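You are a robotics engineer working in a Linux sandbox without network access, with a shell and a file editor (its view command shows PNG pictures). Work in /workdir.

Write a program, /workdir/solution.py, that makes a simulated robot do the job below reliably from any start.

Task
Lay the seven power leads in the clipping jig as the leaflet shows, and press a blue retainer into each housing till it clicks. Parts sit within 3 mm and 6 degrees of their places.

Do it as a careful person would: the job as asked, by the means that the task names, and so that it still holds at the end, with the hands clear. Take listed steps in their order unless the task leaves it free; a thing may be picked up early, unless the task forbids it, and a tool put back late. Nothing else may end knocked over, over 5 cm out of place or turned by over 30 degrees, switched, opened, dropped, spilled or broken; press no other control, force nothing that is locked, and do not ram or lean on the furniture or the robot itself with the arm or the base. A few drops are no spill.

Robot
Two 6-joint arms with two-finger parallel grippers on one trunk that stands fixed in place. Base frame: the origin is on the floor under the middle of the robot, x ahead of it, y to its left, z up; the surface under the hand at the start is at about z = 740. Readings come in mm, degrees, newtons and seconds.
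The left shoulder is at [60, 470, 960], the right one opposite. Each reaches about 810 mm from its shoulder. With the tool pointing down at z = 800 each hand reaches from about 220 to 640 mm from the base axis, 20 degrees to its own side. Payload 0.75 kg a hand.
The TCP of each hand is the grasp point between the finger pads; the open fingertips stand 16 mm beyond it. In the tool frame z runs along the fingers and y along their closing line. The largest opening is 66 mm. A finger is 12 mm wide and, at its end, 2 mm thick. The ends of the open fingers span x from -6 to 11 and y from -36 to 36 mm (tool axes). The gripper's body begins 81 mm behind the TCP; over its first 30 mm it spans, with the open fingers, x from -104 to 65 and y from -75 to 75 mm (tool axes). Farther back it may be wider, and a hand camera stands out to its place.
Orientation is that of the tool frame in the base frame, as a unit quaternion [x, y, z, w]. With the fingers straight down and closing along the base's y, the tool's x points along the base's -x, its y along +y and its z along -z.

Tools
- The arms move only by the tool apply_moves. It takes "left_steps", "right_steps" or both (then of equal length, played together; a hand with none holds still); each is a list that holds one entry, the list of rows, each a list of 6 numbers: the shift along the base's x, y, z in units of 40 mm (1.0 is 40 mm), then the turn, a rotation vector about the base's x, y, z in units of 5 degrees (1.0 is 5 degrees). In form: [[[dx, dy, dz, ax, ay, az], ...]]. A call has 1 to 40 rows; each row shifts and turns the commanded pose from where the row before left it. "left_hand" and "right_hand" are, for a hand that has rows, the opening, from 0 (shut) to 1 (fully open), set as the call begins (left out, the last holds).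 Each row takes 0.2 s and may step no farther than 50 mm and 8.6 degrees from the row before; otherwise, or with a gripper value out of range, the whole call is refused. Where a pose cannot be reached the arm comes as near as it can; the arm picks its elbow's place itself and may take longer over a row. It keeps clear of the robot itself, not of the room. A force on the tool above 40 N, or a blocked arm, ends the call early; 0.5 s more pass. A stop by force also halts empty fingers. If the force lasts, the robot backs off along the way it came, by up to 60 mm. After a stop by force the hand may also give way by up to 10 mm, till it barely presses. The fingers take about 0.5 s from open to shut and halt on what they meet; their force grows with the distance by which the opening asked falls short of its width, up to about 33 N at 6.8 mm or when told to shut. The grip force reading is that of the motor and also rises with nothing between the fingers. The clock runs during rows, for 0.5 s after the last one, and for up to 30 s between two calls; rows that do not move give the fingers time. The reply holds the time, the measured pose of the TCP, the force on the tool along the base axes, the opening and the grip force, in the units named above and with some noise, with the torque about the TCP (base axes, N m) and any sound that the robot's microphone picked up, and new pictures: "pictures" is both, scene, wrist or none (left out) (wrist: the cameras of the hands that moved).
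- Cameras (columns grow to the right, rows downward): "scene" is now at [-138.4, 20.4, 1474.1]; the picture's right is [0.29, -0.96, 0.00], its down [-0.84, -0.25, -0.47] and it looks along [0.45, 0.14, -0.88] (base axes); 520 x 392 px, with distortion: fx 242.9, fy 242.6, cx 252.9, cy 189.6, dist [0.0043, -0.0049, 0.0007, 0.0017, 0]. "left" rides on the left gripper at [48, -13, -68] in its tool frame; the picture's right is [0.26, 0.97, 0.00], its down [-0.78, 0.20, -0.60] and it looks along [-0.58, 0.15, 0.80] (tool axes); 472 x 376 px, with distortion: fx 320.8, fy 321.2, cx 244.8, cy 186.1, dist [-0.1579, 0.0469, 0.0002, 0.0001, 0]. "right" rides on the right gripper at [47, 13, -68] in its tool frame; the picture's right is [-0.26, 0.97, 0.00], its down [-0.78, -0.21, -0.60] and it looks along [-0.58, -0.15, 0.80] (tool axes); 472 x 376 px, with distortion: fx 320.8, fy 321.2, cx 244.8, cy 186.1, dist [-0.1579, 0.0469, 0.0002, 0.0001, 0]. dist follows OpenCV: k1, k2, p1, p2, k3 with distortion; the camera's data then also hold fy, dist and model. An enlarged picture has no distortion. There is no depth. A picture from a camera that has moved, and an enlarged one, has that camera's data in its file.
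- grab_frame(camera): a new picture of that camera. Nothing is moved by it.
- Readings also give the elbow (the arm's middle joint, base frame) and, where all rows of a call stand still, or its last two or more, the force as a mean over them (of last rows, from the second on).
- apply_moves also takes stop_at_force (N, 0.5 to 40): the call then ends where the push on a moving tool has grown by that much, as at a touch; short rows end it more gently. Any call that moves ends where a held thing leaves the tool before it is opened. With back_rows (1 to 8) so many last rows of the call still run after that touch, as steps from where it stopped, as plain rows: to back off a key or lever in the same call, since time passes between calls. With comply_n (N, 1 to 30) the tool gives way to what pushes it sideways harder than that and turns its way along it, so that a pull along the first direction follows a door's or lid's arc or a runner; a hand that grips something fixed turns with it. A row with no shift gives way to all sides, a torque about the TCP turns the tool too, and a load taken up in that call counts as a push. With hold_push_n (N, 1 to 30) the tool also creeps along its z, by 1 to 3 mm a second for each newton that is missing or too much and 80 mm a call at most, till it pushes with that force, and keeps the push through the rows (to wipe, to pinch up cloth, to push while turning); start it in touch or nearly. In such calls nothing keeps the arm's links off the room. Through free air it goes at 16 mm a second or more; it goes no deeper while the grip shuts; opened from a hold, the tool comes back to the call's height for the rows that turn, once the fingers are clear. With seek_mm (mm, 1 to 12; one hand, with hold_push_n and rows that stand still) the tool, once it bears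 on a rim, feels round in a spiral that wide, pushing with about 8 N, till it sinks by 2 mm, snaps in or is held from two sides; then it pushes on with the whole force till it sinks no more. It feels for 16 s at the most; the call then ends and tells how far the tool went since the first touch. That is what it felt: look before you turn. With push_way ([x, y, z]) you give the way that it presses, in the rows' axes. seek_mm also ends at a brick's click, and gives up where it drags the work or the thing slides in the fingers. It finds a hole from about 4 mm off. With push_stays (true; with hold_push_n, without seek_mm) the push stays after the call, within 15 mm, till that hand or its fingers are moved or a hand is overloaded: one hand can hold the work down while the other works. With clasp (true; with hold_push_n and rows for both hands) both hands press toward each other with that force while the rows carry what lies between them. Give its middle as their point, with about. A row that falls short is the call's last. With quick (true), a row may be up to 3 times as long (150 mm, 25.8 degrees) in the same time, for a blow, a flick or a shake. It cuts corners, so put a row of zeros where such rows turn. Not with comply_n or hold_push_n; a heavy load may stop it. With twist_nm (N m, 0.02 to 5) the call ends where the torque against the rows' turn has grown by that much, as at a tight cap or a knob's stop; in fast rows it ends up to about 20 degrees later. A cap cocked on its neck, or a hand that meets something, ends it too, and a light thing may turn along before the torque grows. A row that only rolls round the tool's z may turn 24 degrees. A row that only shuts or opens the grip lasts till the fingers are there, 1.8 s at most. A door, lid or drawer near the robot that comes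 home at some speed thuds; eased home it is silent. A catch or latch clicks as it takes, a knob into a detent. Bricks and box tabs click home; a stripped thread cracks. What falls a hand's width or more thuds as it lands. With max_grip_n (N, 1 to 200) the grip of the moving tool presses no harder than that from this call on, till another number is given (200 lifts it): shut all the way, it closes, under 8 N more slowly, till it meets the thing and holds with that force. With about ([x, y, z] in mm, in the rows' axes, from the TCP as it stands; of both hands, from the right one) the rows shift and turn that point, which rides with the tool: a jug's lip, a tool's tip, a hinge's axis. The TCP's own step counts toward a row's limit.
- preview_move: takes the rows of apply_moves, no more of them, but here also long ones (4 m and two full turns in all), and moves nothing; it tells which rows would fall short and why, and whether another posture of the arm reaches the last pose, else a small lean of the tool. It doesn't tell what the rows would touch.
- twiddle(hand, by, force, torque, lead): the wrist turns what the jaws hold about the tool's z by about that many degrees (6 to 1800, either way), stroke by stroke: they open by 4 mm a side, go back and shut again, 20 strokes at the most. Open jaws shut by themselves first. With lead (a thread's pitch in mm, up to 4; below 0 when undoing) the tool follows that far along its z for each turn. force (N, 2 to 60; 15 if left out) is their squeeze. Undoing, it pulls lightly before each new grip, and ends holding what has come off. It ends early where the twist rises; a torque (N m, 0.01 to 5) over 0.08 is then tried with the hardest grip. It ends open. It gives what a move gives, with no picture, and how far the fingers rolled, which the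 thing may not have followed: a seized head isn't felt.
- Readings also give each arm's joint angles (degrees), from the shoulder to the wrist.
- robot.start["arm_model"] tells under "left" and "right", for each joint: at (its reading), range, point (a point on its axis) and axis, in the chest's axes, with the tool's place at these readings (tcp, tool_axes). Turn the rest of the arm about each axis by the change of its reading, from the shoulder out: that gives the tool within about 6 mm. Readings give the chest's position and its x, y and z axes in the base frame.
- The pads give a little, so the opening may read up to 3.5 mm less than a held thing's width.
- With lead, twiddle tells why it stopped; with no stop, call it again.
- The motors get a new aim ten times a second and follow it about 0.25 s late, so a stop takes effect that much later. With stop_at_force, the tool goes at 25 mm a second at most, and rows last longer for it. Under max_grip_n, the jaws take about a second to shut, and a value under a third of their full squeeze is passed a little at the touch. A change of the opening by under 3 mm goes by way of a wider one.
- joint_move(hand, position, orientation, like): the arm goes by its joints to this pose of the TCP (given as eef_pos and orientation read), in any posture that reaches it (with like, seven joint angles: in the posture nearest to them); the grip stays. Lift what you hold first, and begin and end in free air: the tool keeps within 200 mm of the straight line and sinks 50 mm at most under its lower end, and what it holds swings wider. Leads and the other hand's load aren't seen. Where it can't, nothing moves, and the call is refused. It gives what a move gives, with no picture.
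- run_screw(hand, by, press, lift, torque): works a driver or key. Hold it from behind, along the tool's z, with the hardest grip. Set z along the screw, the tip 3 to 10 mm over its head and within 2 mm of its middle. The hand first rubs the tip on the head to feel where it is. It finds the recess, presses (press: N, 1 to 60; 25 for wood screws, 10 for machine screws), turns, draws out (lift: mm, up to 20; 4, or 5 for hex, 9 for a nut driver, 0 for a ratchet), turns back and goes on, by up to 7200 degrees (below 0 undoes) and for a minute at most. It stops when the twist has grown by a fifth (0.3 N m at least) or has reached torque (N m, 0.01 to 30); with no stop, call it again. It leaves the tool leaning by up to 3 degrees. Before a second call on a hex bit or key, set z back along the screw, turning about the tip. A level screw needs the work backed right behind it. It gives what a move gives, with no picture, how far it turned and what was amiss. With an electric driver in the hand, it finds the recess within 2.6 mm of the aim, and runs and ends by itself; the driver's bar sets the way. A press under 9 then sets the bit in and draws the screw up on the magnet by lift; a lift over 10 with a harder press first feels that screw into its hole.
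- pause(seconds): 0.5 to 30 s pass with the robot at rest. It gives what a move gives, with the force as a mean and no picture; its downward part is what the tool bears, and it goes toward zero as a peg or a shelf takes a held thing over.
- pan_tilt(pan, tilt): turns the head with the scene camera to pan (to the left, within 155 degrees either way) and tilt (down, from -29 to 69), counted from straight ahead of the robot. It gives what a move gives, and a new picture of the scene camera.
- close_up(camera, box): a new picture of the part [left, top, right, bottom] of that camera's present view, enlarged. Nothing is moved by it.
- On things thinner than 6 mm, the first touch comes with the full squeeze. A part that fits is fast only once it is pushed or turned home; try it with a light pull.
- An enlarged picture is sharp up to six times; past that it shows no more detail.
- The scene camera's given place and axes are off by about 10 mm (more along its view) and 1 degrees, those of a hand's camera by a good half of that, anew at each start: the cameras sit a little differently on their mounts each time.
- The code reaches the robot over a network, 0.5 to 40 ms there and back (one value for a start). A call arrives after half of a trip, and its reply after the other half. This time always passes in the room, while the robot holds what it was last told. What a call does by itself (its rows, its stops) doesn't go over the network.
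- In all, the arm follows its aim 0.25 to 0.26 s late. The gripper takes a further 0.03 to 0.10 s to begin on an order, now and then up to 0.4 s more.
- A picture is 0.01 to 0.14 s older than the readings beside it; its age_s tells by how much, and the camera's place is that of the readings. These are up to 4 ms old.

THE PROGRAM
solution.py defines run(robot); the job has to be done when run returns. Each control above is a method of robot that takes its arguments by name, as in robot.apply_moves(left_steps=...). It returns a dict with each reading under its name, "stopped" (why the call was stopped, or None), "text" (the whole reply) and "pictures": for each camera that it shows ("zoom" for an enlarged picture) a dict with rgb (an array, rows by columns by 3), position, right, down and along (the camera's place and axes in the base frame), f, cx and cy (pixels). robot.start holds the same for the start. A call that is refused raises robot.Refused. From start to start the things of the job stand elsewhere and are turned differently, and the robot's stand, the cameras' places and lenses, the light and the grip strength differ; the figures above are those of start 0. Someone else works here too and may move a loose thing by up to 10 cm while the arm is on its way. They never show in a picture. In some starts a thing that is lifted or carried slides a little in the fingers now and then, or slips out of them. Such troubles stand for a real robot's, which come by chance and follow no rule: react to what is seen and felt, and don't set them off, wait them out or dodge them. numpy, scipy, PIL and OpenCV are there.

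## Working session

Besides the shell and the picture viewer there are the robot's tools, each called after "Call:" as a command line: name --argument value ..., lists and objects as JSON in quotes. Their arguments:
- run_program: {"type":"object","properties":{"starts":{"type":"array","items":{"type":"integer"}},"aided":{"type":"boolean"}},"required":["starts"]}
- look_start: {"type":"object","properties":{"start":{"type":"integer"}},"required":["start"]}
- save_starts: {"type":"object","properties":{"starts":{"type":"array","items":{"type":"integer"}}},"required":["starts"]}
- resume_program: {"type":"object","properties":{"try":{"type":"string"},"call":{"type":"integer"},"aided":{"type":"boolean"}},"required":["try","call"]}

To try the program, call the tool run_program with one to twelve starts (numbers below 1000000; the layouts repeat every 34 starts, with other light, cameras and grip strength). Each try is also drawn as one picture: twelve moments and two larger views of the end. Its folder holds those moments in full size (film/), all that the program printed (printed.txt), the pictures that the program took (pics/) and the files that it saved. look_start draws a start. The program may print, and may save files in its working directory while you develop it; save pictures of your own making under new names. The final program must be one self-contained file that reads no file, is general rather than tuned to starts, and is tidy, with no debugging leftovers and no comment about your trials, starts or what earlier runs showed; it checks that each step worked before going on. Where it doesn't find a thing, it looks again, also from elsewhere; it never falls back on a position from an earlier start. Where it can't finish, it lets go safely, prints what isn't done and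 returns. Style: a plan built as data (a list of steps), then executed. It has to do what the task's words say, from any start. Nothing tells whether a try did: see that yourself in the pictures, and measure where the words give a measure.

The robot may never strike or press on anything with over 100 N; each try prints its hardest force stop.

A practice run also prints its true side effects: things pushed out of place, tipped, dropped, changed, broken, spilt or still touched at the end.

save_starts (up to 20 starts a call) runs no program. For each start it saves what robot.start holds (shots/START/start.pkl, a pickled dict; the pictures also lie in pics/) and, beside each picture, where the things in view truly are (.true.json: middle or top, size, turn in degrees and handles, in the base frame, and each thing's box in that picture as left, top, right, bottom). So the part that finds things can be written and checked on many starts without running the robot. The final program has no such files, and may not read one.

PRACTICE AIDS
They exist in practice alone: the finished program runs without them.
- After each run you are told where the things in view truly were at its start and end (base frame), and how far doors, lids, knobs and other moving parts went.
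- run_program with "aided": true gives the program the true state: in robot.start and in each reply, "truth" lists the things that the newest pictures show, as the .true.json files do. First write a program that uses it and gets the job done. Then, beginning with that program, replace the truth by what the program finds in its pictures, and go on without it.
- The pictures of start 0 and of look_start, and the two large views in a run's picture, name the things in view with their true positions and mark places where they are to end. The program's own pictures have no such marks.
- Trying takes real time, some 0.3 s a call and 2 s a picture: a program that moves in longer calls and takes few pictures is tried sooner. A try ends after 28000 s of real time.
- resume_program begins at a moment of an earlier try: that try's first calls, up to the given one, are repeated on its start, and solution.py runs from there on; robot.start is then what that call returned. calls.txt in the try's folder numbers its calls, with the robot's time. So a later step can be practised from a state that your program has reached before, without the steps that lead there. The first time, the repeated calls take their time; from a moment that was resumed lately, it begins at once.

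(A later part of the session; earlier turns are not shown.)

```bash
cd /workdir; cat dev/src/1_geometry.py dev/src/2_pictures.py dev/src/3_finding.py
```

```text
"""Lays seven power leads in the clipping jig and presses a retainer into each housing.

Lengths are in millimetres, angles in degrees, poses are 4 x 4 matrices. Places are kept in
the jig's frame: its origin lies on the plate, at the foot of the stop bar, in the middle
nest; x points away from the robot and z up.
"""
from contextlib import suppress
from dataclasses import dataclass
from itertools import cycle, product

import cv2
import numpy as np
from scipy.optimize import linear_sum_assignment
from scipy.spatial import ConvexHull
from scipy.spatial.transform import Rotation


class Setback(Exception):
    """A step went wrong in a way that a fresh attempt may cure."""


# ---------------------------------------------------------------- rigid motions

def frame(rotation=np.eye(3), place=(0, 0, 0)):
    pose = np.eye(4)
    pose[:3, :3], pose[:3, 3] = rotation, place
    return pose


def shift(x=0, y=0, z=0):
    return frame(place=(x, y, z))


def turn(axis, angle):
    i, j = {"x": (1, 2), "y": (2, 0), "z": (0, 1)}[axis]
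    cos, sin = np.cos(np.radians(angle)), np.sin(np.radians(angle))
    pose = np.eye(4)
    pose[i, i], pose[i, j], pose[j, i], pose[j, j] = cos, -sin, sin, cos
    return pose


def inverse(pose):
    return frame(pose[:3, :3].T, -pose[:3, :3].T @ pose[:3, 3])


def carry(pose, points):
    return np.asarray(points, float) @ pose[:3, :3].T + pose[:3, 3]


def motion(change):
    """The pose for a shift and a rotation vector."""
    return frame(Rotation.from_rotvec(change[3:], degrees=True).as_matrix(), change[:3])


def difference(start, end):
    """The shift and the rotation vector that lead from start to end, in the axes of start."""
    pose = inverse(start) @ end
    return np.r_[pose[:3, 3], Rotation.from_matrix(pose[:3, :3]).as_rotvec(degrees=True)]


def heading(pose):
    return np.degrees(np.arctan2(pose[1, 0], pose[0, 0]))


def distance(first, second):
    return np.linalg.norm(first[:3, 3] - second[:3, 3])


def slopes(function, at):
    """The Jacobian of a vector function."""
    middle = function(at)
    return np.stack([(function(at + step) - middle) / 0.01 for step in np.eye(len(at)) * 0.01], 1)


def spread(*deviations):
    """The covariance of independent errors."""
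    return np.diag(np.square(np.array(deviations, float)))


# ---------------------------------------------------------------- shapes

class Shape:
    """A union of convex parts, with its sharp edges cut into short pieces."""

    def __init__(self, parts, piece=3.0):
        self.parts = [np.asarray(part, float) for part in parts]
        faces = [np.unique(ConvexHull(part).equations.round(6) + 0.0, axis=0) for part in self.parts]
        most = max(map(len, faces))
        self.faces = np.array([np.resize(planes, (most, 4)) for planes in faces])
        corners = np.vstack(self.parts)
        self.middle = (corners.min(0) + corners.max(0)) / 2
        edges = []
        for part, planes in zip(self.parts, faces):
            on = np.abs(part @ planes[:, :3].T + planes[:, 3]) < 1e-3
            for i, j in zip(*np.triu_indices(len(part), 1)):
                length = np.linalg.norm(part[i] - part[j])
                if (on[i] & on[j]).sum() >= 2 and length > 1.4:
                    count = max(1, round(length / (piece if length < 100 else 3 * piece)))
                    edges += pieces(part[i], part[j], count, 0.4 / length, 1 - 0.4 / length)
        self.edges = self.sharp(np.array(edges))

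    def sharp(self, edges):
        """Drops the edges that are doubled, buried or lie within a flat face."""
        middles, along = edges.mean(1), edges[:, 1] - edges[:, 0]
        first = np.cross(along, (0.31, 0.52, 0.79))
        first, second = (v / np.linalg.norm(v, axis=1)[:, None] for v in (first, np.cross(along, first)))
        filled = sum(self.contains(middles + 0.03 * (np.cos(a) * first + np.sin(a) * second))
                     for a in np.arange(72) * np.pi / 36)
        single = np.isin(np.arange(len(edges)), np.unique(middles.round(2), axis=0, return_index=True)[1])
        return edges[single & (np.abs(filled - 36) > 2) & (filled < 70)]

    def contains(self, points, margin=0.0):
        return (self.faces[..., :3] @ points.T + self.faces[..., 3:] < margin).all(1).any(0)

    def hides(self, points, eye, margin=-0.02):
        outside = self.faces[..., :3] @ points.T + self.faces[..., 3:] - margin
        rate = self.faces[..., :3] @ (eye - points).T
        crossing = -outside / np.where(rate == 0, 1e-9, rate)
        enters = np.where(rate < 0, crossing, 0).max(1).clip(0)
        leaves = np.where(rate >= 0, crossing, 1).min(1).clip(None, 1)
        return (leaves > enters).any(0)


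def pieces(start, end, count, first, last):
    points = start + np.linspace(first, last, count + 1)[:, None] * (end - start)
    return list(zip(points[:-1], points[1:]))


def block(x, y, z):
    return np.array(list(product(x, y, z)), float)


def jig_shape():
    parts = [block((0, 7.3), (-136.9, 136.9), (0, 14.5)), block(PLATE_X, PLATE_Y, (TABLE, 0))]
    rail = ((11.35, 0), (16, 0), (16, 7.33), (13.15, 7.33), (11.35, 4.83))
    hook = ((-37, 0), (-41, 0), (-41, 4.3), (-38.6, 4.3), (-37, 2.22))
    for nest, side in product(NESTS, (-1, 1)):
        middle = nest * NEST_PITCH
        parts.append([(x, middle + side * y, z) for x in (-37, 0) for y, z in rail])
        parts.append([(x, middle + side * y, z) for y in (8.6, 16) for x, z in hook])
    return Shape(parts)


def housing_shape():
    """The origin is the middle of the rear face's lower edge; x points to the nose."""
    return Shape([block((0, 13.2), (-11, 11), (0, 5.7)), block((0, 13.2), (-11, 11), (14.9, 16.75)),
                  block((0, 13.2), (-11, -8.5), (5.7, 14.9)), block((0, 13.2), (8.5, 11), (5.7, 14.9)),
                  block((13.2, 35.7), (-10, 10), (0, 16.75)), block((6.8, 11.55), (-4.75, 4.75), (16.75, 20.2)),
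                  block((11.55, 32), (-3.2, 3.2), (16.75, 18.8))])


def retainer_shape():
    """The origin lies under the middle of the body's front face; x points along the prongs."""
    prongs = [np.vstack([block((0, 10.9), (a, b), (-0.1, 8.1)), block((PRONGS[0],), (a + 1.1, b - 1.1), (1.8, 6.2))])
              for a, b in ((-8, -4.5), (-1.5, 1.5), (4.5, 8))]
    return Shape([block((HEEL[0], 0), (-10, 10), (0.05, 7.95))] + prongs, piece=2.5)


def finger_shape(side):
    """One finger in the tool's axes, with its pad at y = 0; its edges are those of its outline."""
    corners = np.array([(4.84, 0, 16), (-4.84, 0, 16), (4.84, 1.46, 16), (-4.84, 1.46, 16), (-30.6, 7, -56),
                        (-30.6, 33, -56), (19.4, 33, -56), (30.6, 7, -56)]) * (1, side, 1) - (0, 0.26 * side, 0)
    shape = Shape([corners], piece=30)
    shape.edges = np.array(pieces(corners[0], corners[1], 4, 0.1, 0.9) + pieces(corners[1], corners[4], 9, 0.025, 0.5)
                           + pieces(corners[2], corners[6], 7, 0.025, 0.375))
    return shape


NESTS, NEST_PITCH = range(-3, 4), 40
PLATE_X, PLATE_Y = (-169.7, 8), (-140.3, 140.3)
TABLE, REST = -8.0, 2.0             # heights of the table and of the retainers' rest
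TABLE_IN_BASE = 740
PRONGS, HEEL = np.array([12.6, 0, 4]), np.array([-8.5, 0, 4])       # the middles of a retainer's two ends
JIG, HOUSING, RETAINER = jig_shape(), housing_shape(), retainer_shape()
FINGERS = {side: finger_shape(side) for side in (-1, 1)}
TIP, TIP_HALF_WIDTH = 16, 4.84      # the fingertips' place along the tool's z, and their extent along its x
FULL_OPENING = 66
SEATED = shift(z=6.3)               # a retainer that is home, in its housing's frame


def nest_pose(nest):
    return shift(-36.2, nest * NEST_PITCH)


def ground(x, y):
    on_plate = PLATE_X[0] < x < PLATE_X[1] and PLATE_Y[0] < y < PLATE_Y[1]
    return 0.0 if on_plate else TABLE


# ---------------------------------------------------------------- fitting shapes to pictures

class Picture:
    """A camera's picture. `pose` is the camera's pose in the jig's frame, once that is known."""

    def __init__(self, data):
        self.soft = cv2.GaussianBlur(data["rgb"].astype(np.float32), (0, 0), 0.7)
        self.size = np.array(self.soft.shape[1::-1])
        self.focal = np.array([data["f"], data.get("fy", data["f"])])
        self.centre = np.array([data["cx"], data["cy"]])
        self.distortion = data.get("dist", (0, 0, 0, 0, 0))
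        axes = Rotation.from_matrix(np.array([data["right"], data["down"], data["along"]]).T)
        self.pose = frame(axes.as_matrix(), data["position"])
        self.screens = []           # (shape, pose in the camera's frame) of what stands in the line of sight
        self.grain = 1              # the factor for all tolerances in pixels

    def pixels(self, points):
        depth = np.maximum(points[..., 2], 1e-3)
        x, y = points[..., 0] / depth, points[..., 1] / depth
        k1, k2, p1, p2, k3 = self.distortion
        r2 = np.minimum(x * x + y * y, 3)
        gain = 1 + r2 * (k1 + r2 * (k2 + r2 * k3))
        bent = [x * gain + 2 * p1 * x * y + p2 * (r2 + 2 * x * x), y * gain + p1 * (r2 + 2 * y * y) + 2 * p2 * x * y]
        return np.stack(bent, -1) * self.focal + self.centre

    def holds(self, pixels, margin=3):
        return ((pixels > margin) & (pixels < self.size - 1 - margin)).all(-1)

    def shows(self, points, screens):
        """Which points, given in the camera's frame, are in the picture and behind none of the screens."""
        seen = self.holds(self.pixels(points)) & (points[:, 2] > 10)
        for shape, pose in screens:
            back = inverse(pose)
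            seen[seen] = ~shape.hides(carry(back, points[seen]), back[:3, 3], 0.6)
        return seen

    def is_blue(self, point):
        red, green, blue = cv2.getRectSubPix(self.soft, (3, 3), tuple(self.pixels(point).tolist())).mean((0, 1))
        return blue > 1.25 * green and blue > 1.4 * red

    def visible_edges(self, shape, pose):
        screens = [(other, at) for other, at in self.screens if other is not shape or distance(at, pose) > 12]
        ends = self.pixels(carry(pose, shape.edges))
        edges = shape.edges[np.linalg.norm(ends[:, 1] - ends[:, 0], axis=1) > 1.5]
        for end in (0, 1):
            edges = edges[self.shows(carry(pose, edges[:, end]), screens)]
            edges = edges[~shape.hides(edges[:, end], inverse(pose)[:3, 3])]
        return edges

    def match(self, ends, reach):
        """For edges given in pixels: their normals, the way to the best contrast in reach, and its weight."""
        along = ends[:, 1] - ends[:, 0]
        normals = along[:, ::-1] * (-1, 1) / np.linalg.norm(along, axis=1)[:, None]
        offsets = np.arange(-reach - 1, reach + 1.01, 0.5)
        points = (ends[:, 0, None, None] + np.linspace(0.05, 0.95, 7)[:, None, None] * along[:, None, None]
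                  + offsets[:, None] * normals[:, None, None]).reshape(-1, len(offsets), 2).astype(np.float32)
        colours = cv2.remap(self.soft, points, None, cv2.INTER_LINEAR, borderMode=cv2.BORDER_REPLICATE)
        colours = colours.reshape(len(ends), 7, -1, 3).mean(1)
        contrast = np.linalg.norm(colours[:, 2:] - colours[:, :-2], axis=2) / (colours.mean((1, 2))[:, None] + 30)
        before, here, after, offsets = contrast[:, :-2], contrast[:, 1:-1], contrast[:, 2:], offsets[2:-2]
        weights = np.where((here >= before) & (here > after) & (here > 0.012), here / (here + 0.05), 0)
        best = np.arange(len(ends)), (weights * np.exp(-(offsets / reach) ** 2)).argmax(1)
        bend = np.minimum(before[best] - 2 * here[best] + after[best], -1e-9)
        ways = offsets[best[1]] + 0.25 * (before[best] - after[best]) / bend
        return normals, np.where(weights[best] > 0, ways, 0), weights[best]

    def direction_maps(self, blur):
        """For twelve directions, how much edge of that direction lies near each pixel."""
        image = cv2.GaussianBlur(self.soft, (0, 0), 0.6 + blur / 8)
        gx, gy = cv2.Sobel(image, cv2.CV_32F, 1, 0) / 8, cv2.Sobel(image, cv2.CV_32F, 0, 1) / 8
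        xx, xy, yy = (gx * gx).sum(2), (gx * gy).sum(2), (gy * gy).sum(2)
        contrast = np.sqrt(xx + yy) / (cv2.GaussianBlur(image.mean(2), (0, 0), 6) + 30)
        strength, direction = contrast / (contrast + 0.03), 0.5 * np.arctan2(2 * xy, xx - yy)
        maps = [strength * np.square(np.square(np.square(np.cos(direction - k * np.pi / 12)))) for k in range(12)]
        return np.array([cv2.GaussianBlur(cv2.dilate(m, disc(blur)), (0, 0), blur / 2) for m in maps])


def disc(diameter):
    return cv2.getStructuringElement(cv2.MORPH_ELLIPSE, (diameter | 1, diameter | 1))


def search(picture, shape, prior, doubt, blurs):
    """The pose near the prior, in the camera's frame, at which the shape's edges best meet the picture's."""
    edges = picture.visible_edges(shape, prior)
    if len(edges) < 6:
        return prior
    edges = edges[np.linspace(0, len(edges) - 1, min(len(edges), 160)).astype(int)]
    along = np.diff(picture.pixels(carry(prior, edges)), axis=1)[:, 0]
    directions = np.rint(np.arctan2(along[:, 0], -along[:, 1]) * 12 / np.pi).astype(int) % 12
    random, count = np.random.default_rng(0), 2500
    scale = np.linalg.cholesky(doubt).T
    swarm = np.vstack([np.zeros(6), random.normal(size=(2 * count, 6))])
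    for blur in blurs:
        maps = picture.direction_maps(round(blur * picture.grain))
        blank = maps.mean()
        for _ in range(3):
            changes = swarm @ scale
            rotations = prior[:3, :3] @ Rotation.from_rotvec(changes[:, 3:], degrees=True).as_matrix()
            points = edges.mean(1) @ rotations.transpose(0, 2, 1) + carry(prior, changes[:, :3])[:, None]
            pixels = np.rint(picture.pixels(points.astype(np.float32))).astype(int)
            inside = picture.holds(pixels, 0)
            pixels *= inside[..., None]
            scores = np.where(inside, maps[directions, pixels[..., 1], pixels[..., 0]], blank).mean(1)
            elite = swarm[np.argsort(0.002 * np.square(swarm).sum(1) - scores)[:count // 50]]
            a, b, c = elite[random.integers(len(elite), size=(3, count))]
            swarm = np.vstack([elite, a + random.uniform(0, 0.8, (count, 1)) * (b - c)
                               + random.normal(size=(count, 6)) * 0.01 * blur])
    return prior @ motion(swarm[0] @ scale)


@dataclass
class Fit:
    pose: np.ndarray        # in the camera's frame
    change: np.ndarray      # from the prior to that pose
    doubt: np.ndarray       # its covariance
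    support: float          # the share of the visible edges that the picture bears out
    edges: int

    def holds(self, least):
        return self.support >= least and self.edges >= 15


def fit(picture, shape, prior, doubt, blurs=(), reaches=(5, 3, 2, 2), start=None):
    """Fits a shape to the picture's edges; prior and doubt tell where it is expected in the camera's frame."""
    around = (prior, doubt) if start is None else (start, doubt / 4)
    pose = search(picture, shape, *around, blurs) if blurs else prior
    certainty = np.linalg.inv(doubt)
    for reach in np.rint(np.array(reaches) * picture.grain):
        edges = picture.visible_edges(shape, pose)
        if len(edges) < 6:
            return Fit(prior, np.zeros(6), doubt, 0.0, 0)
        normals, ways, weights = picture.match(picture.pixels(carry(pose, edges)), reach)
        jacobian = slopes(lambda c: (picture.pixels(carry(pose @ motion(c), edges.mean(1))) * normals).sum(1),
                          np.zeros(6))
        pull, step = certainty @ difference(prior, pose), np.zeros(6)
        for share in (0.8, 0.55, 0.4, 0.3, 0.28, 0.28):
            trust = weights / (1 + np.square((ways - jacobian @ step) / max(0.6, share * reach))) ** 2
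            covariance = np.linalg.inv(jacobian.T @ (jacobian * trust[:, None]) + certainty)
            step = covariance @ (jacobian.T @ (trust * ways) - pull)
        pose = pose @ motion(step)
    support = np.mean((weights > 0) & (np.abs(ways - jacobian @ step) < 1.2 * picture.grain))
    return Fit(pose, difference(prior, pose), covariance, support, len(edges))


def best_fit(*fits):
    return max(fits, key=lambda found: found.holds(0) * found.support)


# ---------------------------------------------------------------- finding loose things by colour and outline

class Overhead:
    """A picture redrawn on the plate's plane, a cell to the millimetre; rows run along x, columns along y."""

    def __init__(self, picture, x, y):
        self.corner = np.array([x[0], y[0]], float).round()
        self.eye = picture.pose[:3, 3]
        rows, columns = np.mgrid[:int(x[1] - x[0]), :int(y[1] - y[0])]
        points = np.stack([rows + self.corner[0], columns + self.corner[1], 0 * rows], -1)
        points = carry(inverse(picture.pose), points)
        self.rgb = cv2.remap(picture.soft, picture.pixels(points).astype(np.float32), None, cv2.INTER_LINEAR)
        self.seen = picture.shows(points.reshape(-1, 3), picture.screens[:2]).reshape(rows.shape)
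        self.level = np.median(self.rgb.min(2)[self.seen]) if self.seen.any() else 255.0
        red, green, blue = self.rgb.transpose(2, 0, 1)
        yellow = green - blue - np.abs(red - green)
        self.wires = cv2.dilate(cv2.morphologyEx(yellow, cv2.MORPH_TOPHAT, disc(9)), disc(3))

    def cells(self, points):
        """The row and column at which points appear."""
        along = points - self.eye
        return self.eye[:2] - along[..., :2] * self.eye[2] / np.minimum(along[..., 2:], -1) - self.corner

    def point(self, cell, height):
        """The point of the given height that appears in a cell."""
        return self.eye + (np.r_[cell + self.corner, 0] - self.eye) * (1 - height / self.eye[2])

    def white(self):
        level = np.maximum(cv2.medianBlur(self.rgb.min(2).astype(np.uint8), 91), self.level)
        return (self.rgb.min(2) - np.minimum(1.42 * level, (level + 255) / 2)) / (0.15 * level + 3)

    def blue(self):
        red, green, blue = self.rgb.transpose(2, 0, 1)
        return np.minimum((blue - red) / (blue + red + 30) - 0.15, 2 * (blue - green) / (blue + green + 30) - 0.13) / 0.05

    def outline_match(self, evidence, kind, pose, slack):
        """How well a kind's outline fits the evidence within the slack, and the pose moved to the best place."""
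        whole, top = ([self.cells(carry(pose, np.maximum(part, (-np.inf, -np.inf, floor)))) for part in kind.shape.parts]
                      for floor in (0, kind.shaded))
        low = np.floor(np.vstack(whole).min(0)) - 4
        size = (np.vstack(whole).max(0) + 5 - low).astype(int)
        if size.max() > 200:
            return 0.0, pose
        whole, top = (silhouette([part - low for part in parts], size) for parts in (whole, top))
        template = top + whole - cv2.dilate(whole, disc(7))
        window = cv2.warpAffine(evidence, np.float32([[1, 0, slack - low[1]], [0, 1, slack - low[0]]]),
                                (size[1] + 2 * slack, size[0] + 2 * slack), flags=cv2.INTER_NEAREST)
        scores = cv2.matchTemplate(window, template, cv2.TM_CCORR) / np.abs(template).sum()
        offset = np.array(np.unravel_index(scores.argmax(), scores.shape)) - slack
        middle = carry(pose, kind.shape.middle)
        return scores.max(), frame(place=self.point(self.cells(middle) + offset, middle[2]) - middle) @ pose

    def wire_match(self, pose):
        """How clearly a yellow wire leaves a housing of this pose, from 0 to 1."""
        lengths, bends = np.meshgrid(np.arange(4, 40, 3), np.linspace(-0.2, 0.2, 9))
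        points = carry(pose, np.stack([-lengths, 4.5 + bends * lengths, 3 + 0 * lengths], -1))
        cells = self.cells(points)[..., ::-1].astype(np.float32)
        return (cv2.remap(self.wires, cells, None, cv2.INTER_LINEAR) / (0.3 * self.level + 15)).clip(0, 1).mean(1).max()


def silhouette(parts, size):
    """The share of each cell that the hulls of some sets of points cover."""
    inside = np.zeros(size * 2, np.uint8)
    for part in parts:
        cv2.fillConvexPoly(inside, cv2.convexHull((part[:, ::-1] * 32 + 8).astype(np.int32)), 255, shift=4)
    return cv2.resize(inside, None, fx=0.5, fy=0.5, interpolation=cv2.INTER_AREA).astype(np.float32) / 255


def sightings(overhead, kind):
    """The poses of all the things of a kind that an overhead view shows, the clearest first."""
    evidence = (kind.colour(overhead).clip(-1, 1) * overhead.seen).astype(np.float32)
    solid = cv2.morphologyEx(evidence, cv2.MORPH_OPEN, disc(kind.thinnest)).clip(0)
    blobs = cv2.GaussianBlur(solid, (0, 0), 6) - cv2.GaussianBlur(solid, (0, 0), 20)
    peaks = np.argwhere((blobs == cv2.dilate(blobs, np.ones((25, 25)))) & (blobs > 0.25))

    def rated(pose, slack):
        score, pose = overhead.outline_match(evidence, kind, pose, slack)
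        return score - (0.5 * (1 - overhead.wire_match(pose)) if kind.wired else 0), pose

    found = []
    for cell in sorted(peaks, key=lambda cell: -blobs[tuple(cell)])[:30]:
        middle = overhead.point(cell, kind.heights(*(cell + overhead.corner))[-1] + kind.shape.middle[2])
        guesses = [rated(shift(*middle) @ turn("z", yaw) @ shift(*-kind.shape.middle), 10)
                   for yaw in range(-180, 180, 15)]
        _, pose = max(guesses, key=lambda guess: guess[0] + 0.03 * guess[1][0, 0])
        found.append(max((rated(kind.spun(pose, yaw), 3) for yaw in range(-10, 11, 2)), key=lambda guess: guess[0]))
    kept = []
    for score, pose in sorted(found, key=lambda guess: -guess[0]):
        x, y, _ = carry(pose, kind.shape.middle)
        is_jig = kind is CLIP and -30 < x < 20 and abs(y) < 150         # the rails and the bar are blue too
        if score > 0.55 and not is_jig and all(kind.apart(pose, other) > 17 for _, other in kept):
            kept.append((score, pose))
    return kept


@dataclass(eq=False)
class Kind:
    name: str
    shape: Shape
    colour: callable
    thinnest: int           # anything of its colour that is thinner than this is not part of it
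    shaded: float           # up to this height, shade may hide its colour
    clear: float            # the score from which a sighting is beyond doubt
    wired: bool
    width: float            # between the faces that are gripped
    grip_x: float           # where the fingertips' front corners go
    grip_z: float           # how low the fingertips go
    pitches: tuple          # the tool's forward leans that suit it, the best first
    zoom: float             # of the pictures in which it is measured
    seat: np.ndarray        # its last pose, in the frame of a housing in its nest

    def heights(self, x, y):
        """The heights at which it may lie there, the likeliest last."""
        return (ground(x, y),) if self.wired or ground(x, y) == 0 else (TABLE, REST)

    def spun(self, pose, yaw):
        return pose @ shift(*self.shape.middle) @ turn("z", yaw) @ shift(*-self.shape.middle)

    def apart(self, first, second):
        return np.linalg.norm((carry(first, self.shape.middle) - carry(second, self.shape.middle))[:2])


LEAD = Kind("lead", HOUSING, Overhead.white, thinnest=5, shaded=15, clear=0.8, wired=True, width=22,
            grip_x=11.3, grip_z=10, pitches=(25, 30, 20, 35, 40, 45, 50, 10, 55), zoom=2, seat=np.eye(4))
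CLIP = Kind("retainer", RETAINER, Overhead.blue, thinnest=1, shaded=0, clear=0.65, wired=False, width=20,
            grip_x=-3.3, grip_z=1.2, pitches=(25, 20, 30, 35, 40, 45, 50, 10, 3, -4, 55), zoom=3, seat=SEATED)


def stitch(tiles):
    """Joins enlarged pictures that one camera took from one place."""
    focal = tiles[0]["f"]
    boxes = np.array([(np.array([(0, 0), tile["rgb"].shape[1::-1]]) - (tile["cx"], tile["cy"])) * focal / tile["f"]
                      for tile in tiles])
    centre, size = -boxes.min((0, 1)), np.ptp(boxes, axis=(0, 1)).astype(int)
    total = np.zeros((size[1], size[0], 4), np.float32)
    for tile, box in zip(tiles, boxes):
        warp = np.c_[np.eye(2) * focal / tile["f"], box[0] + centre]
        total += cv2.warpAffine(np.dstack([tile["rgb"], np.ones(tile["rgb"].shape[:2])]).astype(np.float32), warp, size)
    return Picture(dict(tiles[0], rgb=total[..., :3] / np.maximum(total[..., 3:], 1e-3), cx=centre[0], cy=centre[1]))


def camera_doubt(pose, shifts, turns):
    """The covariance of a pose in a camera's frame that comes of the doubt about the camera's own pose."""
    jacobian = slopes(lambda change: difference(pose, motion(change) @ pose), np.zeros(6))
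    return jacobian @ spread(*[shifts] * 3, *[turns] * 3) @ jacobian.T


def locate_jig(picture):
    """From a scene picture in the base frame: the jig's pose in that frame and the camera's in the jig's."""
    stated, plate_height = picture.pose, TABLE_IN_BASE - TABLE
    picture.pose = shift(z=-plate_height) @ stated
    overhead = Overhead(picture, (200, 800), (-400, 550))
    brightness = overhead.rgb.max(2)
    dark = (overhead.seen & (brightness > 5) & (brightness < 0.7 * np.median(brightness[overhead.seen])))
    dark, size = dark.astype(np.float32), np.array([np.ptp(PLATE_Y), np.ptp(PLATE_X)], int)
    fill = 2 * cv2.boxFilter(dark, -1, size, normalize=False) - cv2.boxFilter(dark, -1, size + 40, normalize=False)
    x, y = np.unravel_index(fill.argmax(), fill.shape) + overhead.corner
    guess = shift(x - np.mean(PLATE_X), y, plate_height)
    prior, own = inverse(stated) @ guess, spread(25, 25, 1, 0.05, 0.05, 2)
    found = fit(picture, JIG, prior, spread(6, 6, 0, 0, 0, 2) + camera_doubt(prior, 8, 0.4), blurs=(15, 9, 5, 2))
    found = fit(picture, JIG, found.pose, own + camera_doubt(prior, 15, 1), reaches=(3, 2, 2))
    if found.support < 0.5:
        raise Setback("the jig is not to be seen")
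    change = own @ np.linalg.solve(own + camera_doubt(prior, 10, 0.8), difference(prior, found.pose))
    return guess @ motion(change), inverse(found.pose)
```

```bash
cd /workdir; cat dev/src/4_arm.py dev/src/5_ways.py
```

```text
# ---------------------------------------------------------------- the arms

SIDES = {"left": 1, "right": -1}
UPPER_ARM, FOREARM, WRIST_TO_TCP = np.array([60.0, 0, 300]), 300.0, 199.75
JOINT_AXES = (2, 1, 1, 0, 1, 0)
JOINT_RANGES = np.array([(-170, -99, 2, -155, -95, -155), (170, 70, 172, 155, 115, 155)])
STIFFNESS = np.array([1250, 5500, 5000, 1200, 2300, 200])       # N mm for each degree that a joint is off its aim
FULL_STRETCH = 604.0                # from shoulder to wrist
STRAIGHT_WRIST = np.array([0, 0, 0, 0, 60, 0])
CRUISE = 80                         # the fingertips' height for swings
FLANGE = frame(np.array([[0, 0, 1], [0, 1, 0], [-1, 0, 0]]), (WRIST_TO_TCP, 0, 0))
DOWN = turn("y", 180)
DECK = np.array([176, 846])         # the front and the top of the robot's own deck, in the base frame
GRIPPER_BACK = np.array([(65, y, -86) for y in (-20, 20)] + [(31, y, -56) for y in (-50, 50)]
                        + [(33, 0, z) for z in range(-70, -230, -15)])


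def shoulder(side):
    return np.array([60, 470 * SIDES[side], 960])


def reading_signs(side):
    return np.array([-1, 1, 1, -1, 1, -1]) if side == "left" else np.ones(6)


def links(side, angles):
    """The poses of the six links and of the tool in the base frame."""
    steps = (shift(*shoulder(side)) @ turn("z", angles[0]), turn("y", angles[1]),
             shift(*UPPER_ARM) @ turn("y", angles[2] - 90), shift(FOREARM) @ turn("x", angles[3]),
             turn("y", angles[4]), turn("x", angles[5]), FLANGE)
    poses = [steps[0]]
    for step in steps[1:]:
        poses.append(poses[-1] @ step)
    return poses


def joint_angles(side, pose, near):
    """The joint angles, with the wrist in the posture nearest to `near`, that come closest to a tool pose."""
    wrist = pose @ inverse(FLANGE)
    x, y, z = wrist[:3, 3] - shoulder(side)
    upper, knee = np.linalg.norm(UPPER_ARM), np.arctan2(UPPER_ARM[0], UPPER_ARM[2])
    span = np.clip(np.linalg.norm((x, y, z)), 100, FULL_STRETCH)
    lift = np.arctan2(np.hypot(x, y), z) - np.arccos((upper ** 2 + span ** 2 - FOREARM ** 2) / (2 * upper * span))
    bend = np.pi - np.arccos((upper ** 2 + FOREARM ** 2 - span ** 2) / (2 * upper * FOREARM))
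    arm = np.degrees([np.arctan2(y, x), lift - knee, bend + knee])
    rest = inverse(turn("z", arm[0]) @ turn("y", arm[1] + arm[2] - 90)) @ wrist
    hand = np.degrees([np.arctan2(rest[1, 0], -rest[2, 0]), np.arccos(rest[0, 0].clip(-1, 1)),
                       np.arctan2(rest[0, 1], rest[0, 2])])
    changes = [(option - near[3:] + 180) % 360 - 180 for option in (hand, hand * (1, -1, 1) + (180, 0, 180))]
    return np.r_[arm, near[3:] + min(changes, key=np.linalg.norm)]


def torques(side, angles, force, point):
    """The joint torques that a force causes at a point given in the tool's frame."""
    poses = links(side, angles)
    return np.array([np.cross(carry(poses[-1], point) - pose[:3, 3], force) @ pose[:3, axis]
                     for pose, axis in zip(poses, JOINT_AXES)])


def levers(side, angles):
    """The lever that the hand's weight has on each joint."""
    return torques(side, angles, (0, 0, -1), (0, 0, 100 - WRIST_TO_TCP))


def slackness(side, angles):
    """How far each joint sags from its aim, and how far friction holds it back."""
    lever = levers(side, angles) / 100
    return (lever * (0, 0.245, 0.125, 0.7, 0.5, 0),
            lever * (0, 0.12, 0.06, 0, 0, 0) + (0.14, 0.26, 0.26, 0.1, 0.17, 0.15))


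def stated_pose(side, reply):
    return frame(Rotation.from_quat(reply[side + "_orientation"]).as_matrix(), reply[side + "_eef_pos"])


def read_angles(side, reply):
    """The joint angles, refined by the tool's pose and the elbow's place, which are read more finely."""
    told, tool = np.delete(reply[side + "_joint angles"], 2) * reading_signs(side), stated_pose(side, reply)

    def misfit(angles):
        poses = links(side, angles)
        return np.r_[difference(tool, poses[-1]) / (0.08, 0.08, 0.08, 0.05, 0.05, 0.05), (angles - told) / 0.04,
                     (poses[2][:3, 3] - reply[side + "_elbow"]) / 0.08]

    return told - np.linalg.lstsq(slopes(misfit, told), misfit(told), rcond=None)[0]


def between(start, end, share):
    """Interpolates two tool poses, with the fingertips on a straight line."""
    start, end = start @ shift(z=TIP), end @ shift(z=TIP)
    return start @ motion(difference(start, end) * share) @ shift(z=-TIP)


class Hand:
    """One arm. It learns, from what its camera sees, how its true pose departs from its readings."""

    # the jig's pose, the joints' zeros, the give of four joints under the hand's weight, the tool's seat
    FIRST_DOUBT = spread(14, 14, 2, 0.1, 0.1, 0.8, 1, 1, 1, 2.5, 2.5, 2.5, 0.4, 0.4, 1, 1, 3, 3, 3, 0.7, 0.7, 0.7)
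    DRIFT = spread(0, 0, 0, 0, 0, 0, 0.03, 0.03, 0.04, 0.1, 0.1, 0.1, 0, 0, 0, 0, 0.15, 0.15, 0.15, 0, 0, 0)

    def __init__(self, robot, side):
        self.robot, self.side = robot, side
        self.errors, self.doubt = np.zeros(22), self.FIRST_DOUBT
        self.base = np.eye(4)       # the base frame in the jig's frame, as the scene camera saw it
        self.snapped = False        # whether the last sound of a retainer was that of snapping in
        self.note(robot.start)
        self.lens, self.last_seen = Picture(robot.start["pictures"][side]), self.angles
        self.aim = stated_pose(side, self.reply)        # the commanded pose, in the base frame
        self.bias = np.zeros(3)     # by how much the arm has lately been missing the poses that it was sent to
        self.eye = inverse(self.aim) @ self.lens.pose
        self.parked = False
        self.load = None            # the kind of the thing that is held
        self.grip = None            # its pose in the tool's frame

    def note(self, reply):
        self.reply, self.angles = reply, read_angles(self.side, reply)
        self.opening = reply[self.side + "_gripper_width"]
        self.listen(reply)

    def listen(self, reply):
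        heard = str(reply.get("heard", ""))
        if "snap" in heard or "pop" in heard:
            self.snapped = heard.rfind("snap") > heard.rfind("pop")

    # ---- true poses

    def forget(self):
        self.errors, self.doubt = np.zeros(22), self.FIRST_DOUBT

    def offsets(self, angles, errors):
        loads = (levers(self.side, angles)[1:5] - (450, 330, 0, 40)) / (200, 200, 60, 60)
        return errors[6:12] + np.r_[0, errors[12:16] * loads, 0]

    def pose_at(self, angles, errors):
        tool = links(self.side, angles + self.offsets(angles, errors))[-1]
        return motion(errors[:6]) @ self.base @ tool @ motion(errors[16:])

    @property
    def pose(self):
        return self.pose_at(self.angles, self.errors)

    @property
    def holding(self):
        return self.load is not None and self.load.width - 5 < self.opening < self.load.width + 3

    def nominal(self, pose):
        return inverse(motion(self.errors[:6]) @ self.base) @ pose @ inverse(motion(self.errors[16:]))

    def angles_for(self, pose, near):
        offsets = self.offsets(near, self.errors)
        bent = joint_angles(self.side, self.nominal(pose), near + offsets)
        return bent - self.offsets(bent - offsets, self.errors)

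    def stretch(self, pose):
        return np.linalg.norm(carry(self.nominal(pose), (0, 0, -WRIST_TO_TCP)) - shoulder(self.side))

    def strain(self, pose):
        """How awkward a tool pose is: far out, with the wrist in line or bent hard, near the deck, or impossible."""
        stretch, nominal = self.stretch(pose), self.nominal(pose)
        if stretch > FULL_STRETCH - 1:
            return np.inf
        angles = joint_angles(self.side, nominal, STRAIGHT_WRIST) - self.errors[6:12]
        lift, bend, spin = angles[1], abs(angles[4]), abs(angles[5])
        room = min((carry(tool, GRIPPER_BACK)[:, ::2] - DECK).max(1).min()
                   for tool in (nominal, links(self.side, angles)[-1]))
        if room < -4 or lift > JOINT_RANGES[1, 1]:
            return np.inf
        excesses = np.array([stretch - 580, 230 - stretch, lift - 64, 22 - bend, bend - 100, spin - 135, 6 - room])
        return np.square(excesses.clip(0)) @ (0.025, 0.1, 1, 0.03, 0.2, 0.2, 0.5)

    def winds_up(self, start, end):
        """Whether the short way round between two tool poses leads across the last joint's stop."""
        first, last = (joint_angles(self.side, self.nominal(pose), STRAIGHT_WRIST) for pose in (start, end))
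        return abs(heading(inverse(start @ DOWN) @ end @ DOWN)) > 30 and abs(first[5] - last[5]) > 170

    # ---- moving

    def trace(self, start, poses, pace):
        """Joint angles, one set for each row, along straight lines through the poses."""
        path, here = [start], self.pose_at(start, self.errors)
        for there in poses:
            change = difference(here @ shift(z=TIP), there @ shift(z=TIP))
            rows = np.ceil(max(np.linalg.norm(change[:3]) / pace, np.linalg.norm(change[3:]) / 4, 1))
            for share in np.arange(1, rows + 1) / rows:
                angles = self.angles_for(between(here, there, share), path[-1])
                count = int(np.abs(angles - path[-1]).max() // 8) + 1
                path += list(np.linspace(path[-1], angles, count + 1)[1:])
            here = there
        return path[1:]

    def aimed_angles(self):
        return joint_angles(self.side, shift(*self.bias) @ self.aim, self.angles)

    def aim_for(self, angles):
        return shift(*-self.bias) @ links(self.side, angles)[-1]

    def move(self, *poses, pace=20, **options):
        """Goes through the poses, aiming past each joint's sag and friction, and eases into the last."""
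        path = self.trace(self.angles, poses, pace)
        before = path[-2] if len(path) > 1 else self.angles
        if distance(links(self.side, before)[-1], links(self.side, path[-1])[-1]) > 4:
            path[-1:] = [before + share * (path[-1] - before) for share in (0.55, 0.85, 0.96, 1)]
        at, aims = self.angles, []
        sag, friction = slackness(self.side, at)
        ways = ((self.aimed_angles() + sag - at) / friction).clip(-1, 1)
        for angles in path:
            goes = np.abs(angles - at) > 0.04
            ways, at = np.where(goes, np.sign(angles - at), ways), np.where(goes, angles, at)
            sag, friction = slackness(self.side, at)
            aims.append(self.aim_for(at - sag + ways * friction))
        self.send(aims, **options)
        return path[-1]

    def send(self, aims, **options):
        """Commands poses of the base frame, in rows that are short enough."""
        rows = []
        for start, end in zip([self.aim] + aims, aims):
            rotation = Rotation.from_matrix(end[:3, :3] @ start[:3, :3].T)
            row = np.r_[(end - start)[:3, 3] / 40, rotation.as_rotvec(degrees=True) / 5]
            count = int(max(np.linalg.norm(row[:3]), np.linalg.norm(row[3:]) / 1.6)) + 1
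            rows += [(row / count).round(6).tolist()] * count
        self.aim, self.parked = aims[-1], False
        for first in range(0, len(rows), 40):
            self.note(self.robot.apply_moves(**{self.side + "_steps": [rows[first:first + 40]]}, **options))
            self.heed_stop()

    def heed_stop(self):
        reason = self.reply["stopped"] or next((key for key in self.reply if "out of reach" in key), None)
        if reason:
            self.bias = np.zeros(3)
            self.aim = self.aim_for(self.angles - slackness(self.side, self.angles)[0])
            raise Setback(f"the {self.side} hand was stopped: {reason}")

    def glide(self, *poses, pace=20, **options):
        """A move through free air, by which the arm's bias is learnt."""
        wanted = links(self.side, self.move(*poses, pace=pace, **options))[-1]
        miss = carry(links(self.side, self.angles)[-1] - wanted, (0, 0, TIP))
        if np.abs(miss).max() > 8:
            raise Setback(f"something is in the {self.side} hand's way")
        self.bias = (self.bias + 0.55 * miss.clip(-3, 3)).clip(-4, 4)

    def settle(self, pose, tolerance, tries=4):
        """Corrects till the fingertips are within the tolerance, given along the jig's axes."""
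        def miss():
            return np.abs(carry(self.pose - pose, (0, 0, TIP)))

        for _ in range(tries):
            if (miss() > tolerance).any():
                self.glide(pose, pace=4)
        if (miss() > np.array(tolerance) + 3).any():
            raise Setback(f"the {self.side} hand does not get to its place")

    def nudge(self, step):
        """Shifts the aim, along the jig's axes. It is precise while no joint turns back."""
        self.send([shift(*self.base[:3, :3].T @ step) @ self.aim])

    def lean(self, slack, force):
        """Pushes with a force, given in the jig's axes: each joint's aim departs from `slack` as far as that takes."""
        start = self.aimed_angles()
        end = slack + torques(self.side, self.angles, self.base[:3, :3].T @ force, (0, 0, TIP)) / STIFFNESS
        count = int(np.abs(end - start).max() // 0.5) + 1
        self.send([self.aim_for(angles) for angles in np.linspace(start, end, count + 1)[1:]])

    def relax(self):
        """Aims at the middle of each joint's friction, so that the hand neither presses nor creeps."""
        self.send([self.aim_for(self.angles - slackness(self.side, self.angles)[0])])

    def swing(self, angles):
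        """Goes by the joints; both ends have to be well above the table."""
        pose = links(self.side, angles)[-1]
        self.note(self.robot.joint_move(hand=self.side, position=pose[:3, 3].tolist(),
                                        orientation=Rotation.from_matrix(pose[:3, :3]).as_quat().tolist(),
                                        like=np.insert(angles * reading_signs(self.side), 2, 0).tolist()))
        self.aim, self.bias, self.parked = pose, np.zeros(3), False
        self.heed_stop()

    def swing_to(self, *poses):
        """Swings to above the first pose, in a posture from which the joints can follow all the others."""
        height = carry(poses[0], (0, 0, TIP))[2]
        backward = poses[-2::-1] + (shift(z=max(0, CRUISE - height)) @ poses[0],)
        paths = [np.array(self.trace(self.angles_for(poses[-1], np.array([0, 0, 0, roll, bend, spin])), backward, 30))
                 for roll, bend, spin in ((0, 60, 0), (0, -60, 0), (180, 60, 180), (-180, 60, -180))]
        excess = [max(0, (path - JOINT_RANGES[1])[:, 3:].max(), (JOINT_RANGES[0] - path)[:, 3:].max()) for path in paths]
        self.rise()
        self.swing(paths[np.argmin(excess)][-1])

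    def rise(self):
        height = carry(self.pose, (0, 0, TIP))[2]
        if height < CRUISE - 10:
            self.move(shift(z=CRUISE - height) @ self.pose, pace=25)

    def park(self):
        if not self.parked:
            self.rise()
            self.swing(joint_angles(self.side, shift(330, 480 * SIDES[self.side], 930) @ DOWN, STRAIGHT_WRIST))
            self.parked = True

    def opened(self, opening):
        """The option of a move that sets the fingers."""
        return {self.side + "_hand": min(opening / FULL_OPENING, 1)}

    def fingers(self, opening, rows=2):
        parked = self.parked
        self.send([self.aim] * rows, **self.opened(opening))
        self.parked = parked

    # ---- seeing

    def look(self, others=(), at=None, zoom=1):
        """A picture from the hand's camera, enlarged round a point if one is given.

        `others` are the (shape, pose) of the things that are known to be in view.
        """
        if at is None:
            reply = self.robot.grab_frame(camera=self.side)
        else:
            size = self.lens.size / zoom
            corner = (self.lens.pixels(carry(inverse(self.pose @ self.eye), at)) - size / 2).clip(0, self.lens.size - size)
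            reply = self.robot.close_up(camera=self.side, box=np.r_[corner, corner + size].astype(int).tolist())
        self.listen(reply)
        picture = Picture(reply["pictures"][self.side if at is None else "zoom"])
        picture.pose, picture.grain = self.pose @ self.eye, (1 + zoom) / 2
        own = [(FINGERS[side], shift(y=side * self.opening / 2)) for side in (-1, 1)]
        own += [(self.load.shape, self.grip)] if self.load else []
        picture.screens = ([(shape, inverse(self.eye) @ pose) for shape, pose in own]
                           + [(shape, inverse(picture.pose) @ pose) for shape, pose in others])
        self.doubt = self.doubt + self.DRIFT * (0.2 + np.abs(self.angles - self.last_seen).sum() / 30)
        self.last_seen = self.angles
        return picture

    def observe(self, picture, shape, pose, own_doubt, least, blurs=(), periods=()):
        """Fits a shape expected at a pose and, if the picture bears it out, learns from it; tells whether it did.

        `periods` are the shifts along y by which the shape could be mistaken.
        """
        def seen(errors):
            return inverse(self.pose_at(self.angles, errors) @ self.eye) @ pose

        prior = seen(self.errors)
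        jacobian = slopes(lambda errors: difference(prior, seen(errors)), self.errors)
        doubt = jacobian @ self.doubt @ jacobian.T + own_doubt
        found = fit(picture, shape, prior, doubt, blurs)
        found = best_fit(found, *(fit(picture, shape, prior, doubt, blurs, start=found.pose @ shift(y=y)) for y in periods))
        if not found.holds(least):
            return False
        gain = self.doubt @ jacobian.T @ np.linalg.inv(doubt)
        change = gain @ found.change
        self.errors = self.errors + change
        self.doubt = self.doubt - gain @ (doubt - found.doubt) @ gain.T + spread(*0.08 * change)
        picture.pose = self.pose @ self.eye
        return True

    def find_fingers(self):
        """Measures where the camera sits by the outline of the open fingers; tells how well that went."""
        picture, outline = self.look(), Outline(self.opening)
        picture.screens = []
        prior = inverse(self.eye)
        found = fit(picture, outline, prior, camera_doubt(prior, 6, 0.35), blurs=(15, 9, 5, 2))
        if found.support > 0.8:
            self.eye = inverse(found.pose)
        return found.support > 0.8


class Outline:
    """The outline of both fingers, which nothing hides."""

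    def __init__(self, opening):
        self.edges = np.vstack([FINGERS[side].edges + (0, side * opening / 2, 0) for side in (-1, 1)])

    @staticmethod
    def hides(points, _eye):
        return np.zeros(len(points), bool)


# ---------------------------------------------------------------- choosing a hand and a grip

RELAY_COST = 20                     # of putting a thing down on the way and taking it anew


@dataclass(eq=False)
class Thing:
    kind: Kind
    pose: np.ndarray
    doubts: int = 0                 # how much speaks against its being one


@dataclass
class Way:
    """How a hand takes a thing to a place."""
    cost: float
    hand: Hand
    grasp: np.ndarray               # the tool's pose in the thing's frame
    skew: np.ndarray                # the turn that the closing fingers give the thing, to gain reach
    end: np.ndarray                 # the thing's pose when it is let go
    relay: bool = False


def grasp_pose(kind, pitch):
    half_x, half_z = TIP_HALF_WIDTH * np.cos(np.radians(pitch)), TIP_HALF_WIDTH * np.sin(np.radians(pitch))
    x = kind.grip_x - half_x - max(0, 20 - pitch) / 12        # upright fingers overhang their tips
    return shift(x, 0, kind.grip_z + half_z) @ turn("y", -pitch) @ DOWN @ shift(z=-TIP)


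def grasps(kind):
    return [(rank + 6 * (pitch > 50), grasp_pose(kind, pitch)) for rank, pitch in enumerate(kind.pitches)]


def skews(kind):
    pivot = shift(kind.grip_x - TIP_HALF_WIDTH)
    return [(2 * abs(yaw), pivot @ turn("z", yaw) @ inverse(pivot)) for yaw in (0, -8, 8, -16, 16)]


def leaning(kind, nest):
    """The costs and poses at which a part may be let go in a nest: a housing that leans a little falls back flat."""
    def leant(roll):
        edge = shift(18, -11 * np.sign(roll))
        return shift(18) @ turn("z", np.clip(roll, -1.5, 1.5)) @ shift(-18) @ edge @ turn("x", roll) @ inverse(edge)

    return [(2.5 * abs(roll), nest_pose(nest) @ leant(roll) @ kind.seat) for roll in (0, -3, 3, -6, 6, -9, 9, -12, 12)]


def easiest(hand, choices, grasp):
    """Of (cost, pose) choices sorted by cost, the one that is easiest for a hand with this grasp."""
    best = (np.inf, choices[0][1])
    for cost, pose in choices:
        if cost < best[0]:
            best = min(best, (cost + hand.strain(pose @ grasp), pose), key=lambda choice: choice[0])
    return best


def best_way(hands, kind, start, ends, relay=False):
    """The easiest way to take a thing from its start to one of the (cost, pose) ends."""
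    starts, ways = [(cost, start @ skew) for cost, skew in skews(kind)], []
    for hand, (cost, grasp) in product(hands, grasps(kind)):
        (first, turned), (last, end) = easiest(hand, starts, grasp), easiest(hand, ends, grasp)
        cost += np.inf if hand.winds_up(turned @ grasp, end @ grasp) else first + last
        ways.append(Way(cost, hand, grasp, inverse(start) @ turned, end, relay))
    return min(ways, key=lambda way: way.cost)


def standoff(hand, pose, gap):
    """A pose that is drawn back from a grasp: along the fingers, or upward where there is no room behind them."""
    cramped = hand.strain(pose @ shift(z=-20)) > hand.strain(shift(z=20) @ pose) + 3
    return shift(z=0.8 * gap) @ pose if cramped else pose @ shift(z=-gap)


def viewpoint(hand, point, height, yaw, pitch):
    """A tool pose within reach, near the given yaw and pitch, from which the camera looks at a point."""
    for lean in leans_toward(hand, point, yaw, pitch):
        eye = carry(lean, hand.eye[:3, 3])
        sight = lean[:3, :3] @ (-0.4, 0, 0.92)
        pose = shift(*point + sight * (height - carry(lean, (0, 0, TIP))[2] + eye[2]) / sight[2] - eye) @ lean
        if hand.stretch(pose) < 580:
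            break
    return pose


def leans_toward(hand, point, yaw, pitch):
    """Tool orientations, from the given one to the one that reaches farthest toward a point."""
    toward = np.array(point) - carry(hand.base, shoulder(hand.side))
    bearing = np.degrees(np.arctan2(toward[1], toward[0]))
    return [turn("z", yaw + share * (bearing - yaw)) @ turn("y", -pitch - share * (50 - pitch)) @ DOWN
            for share in np.linspace(0, 1, 21)]
```

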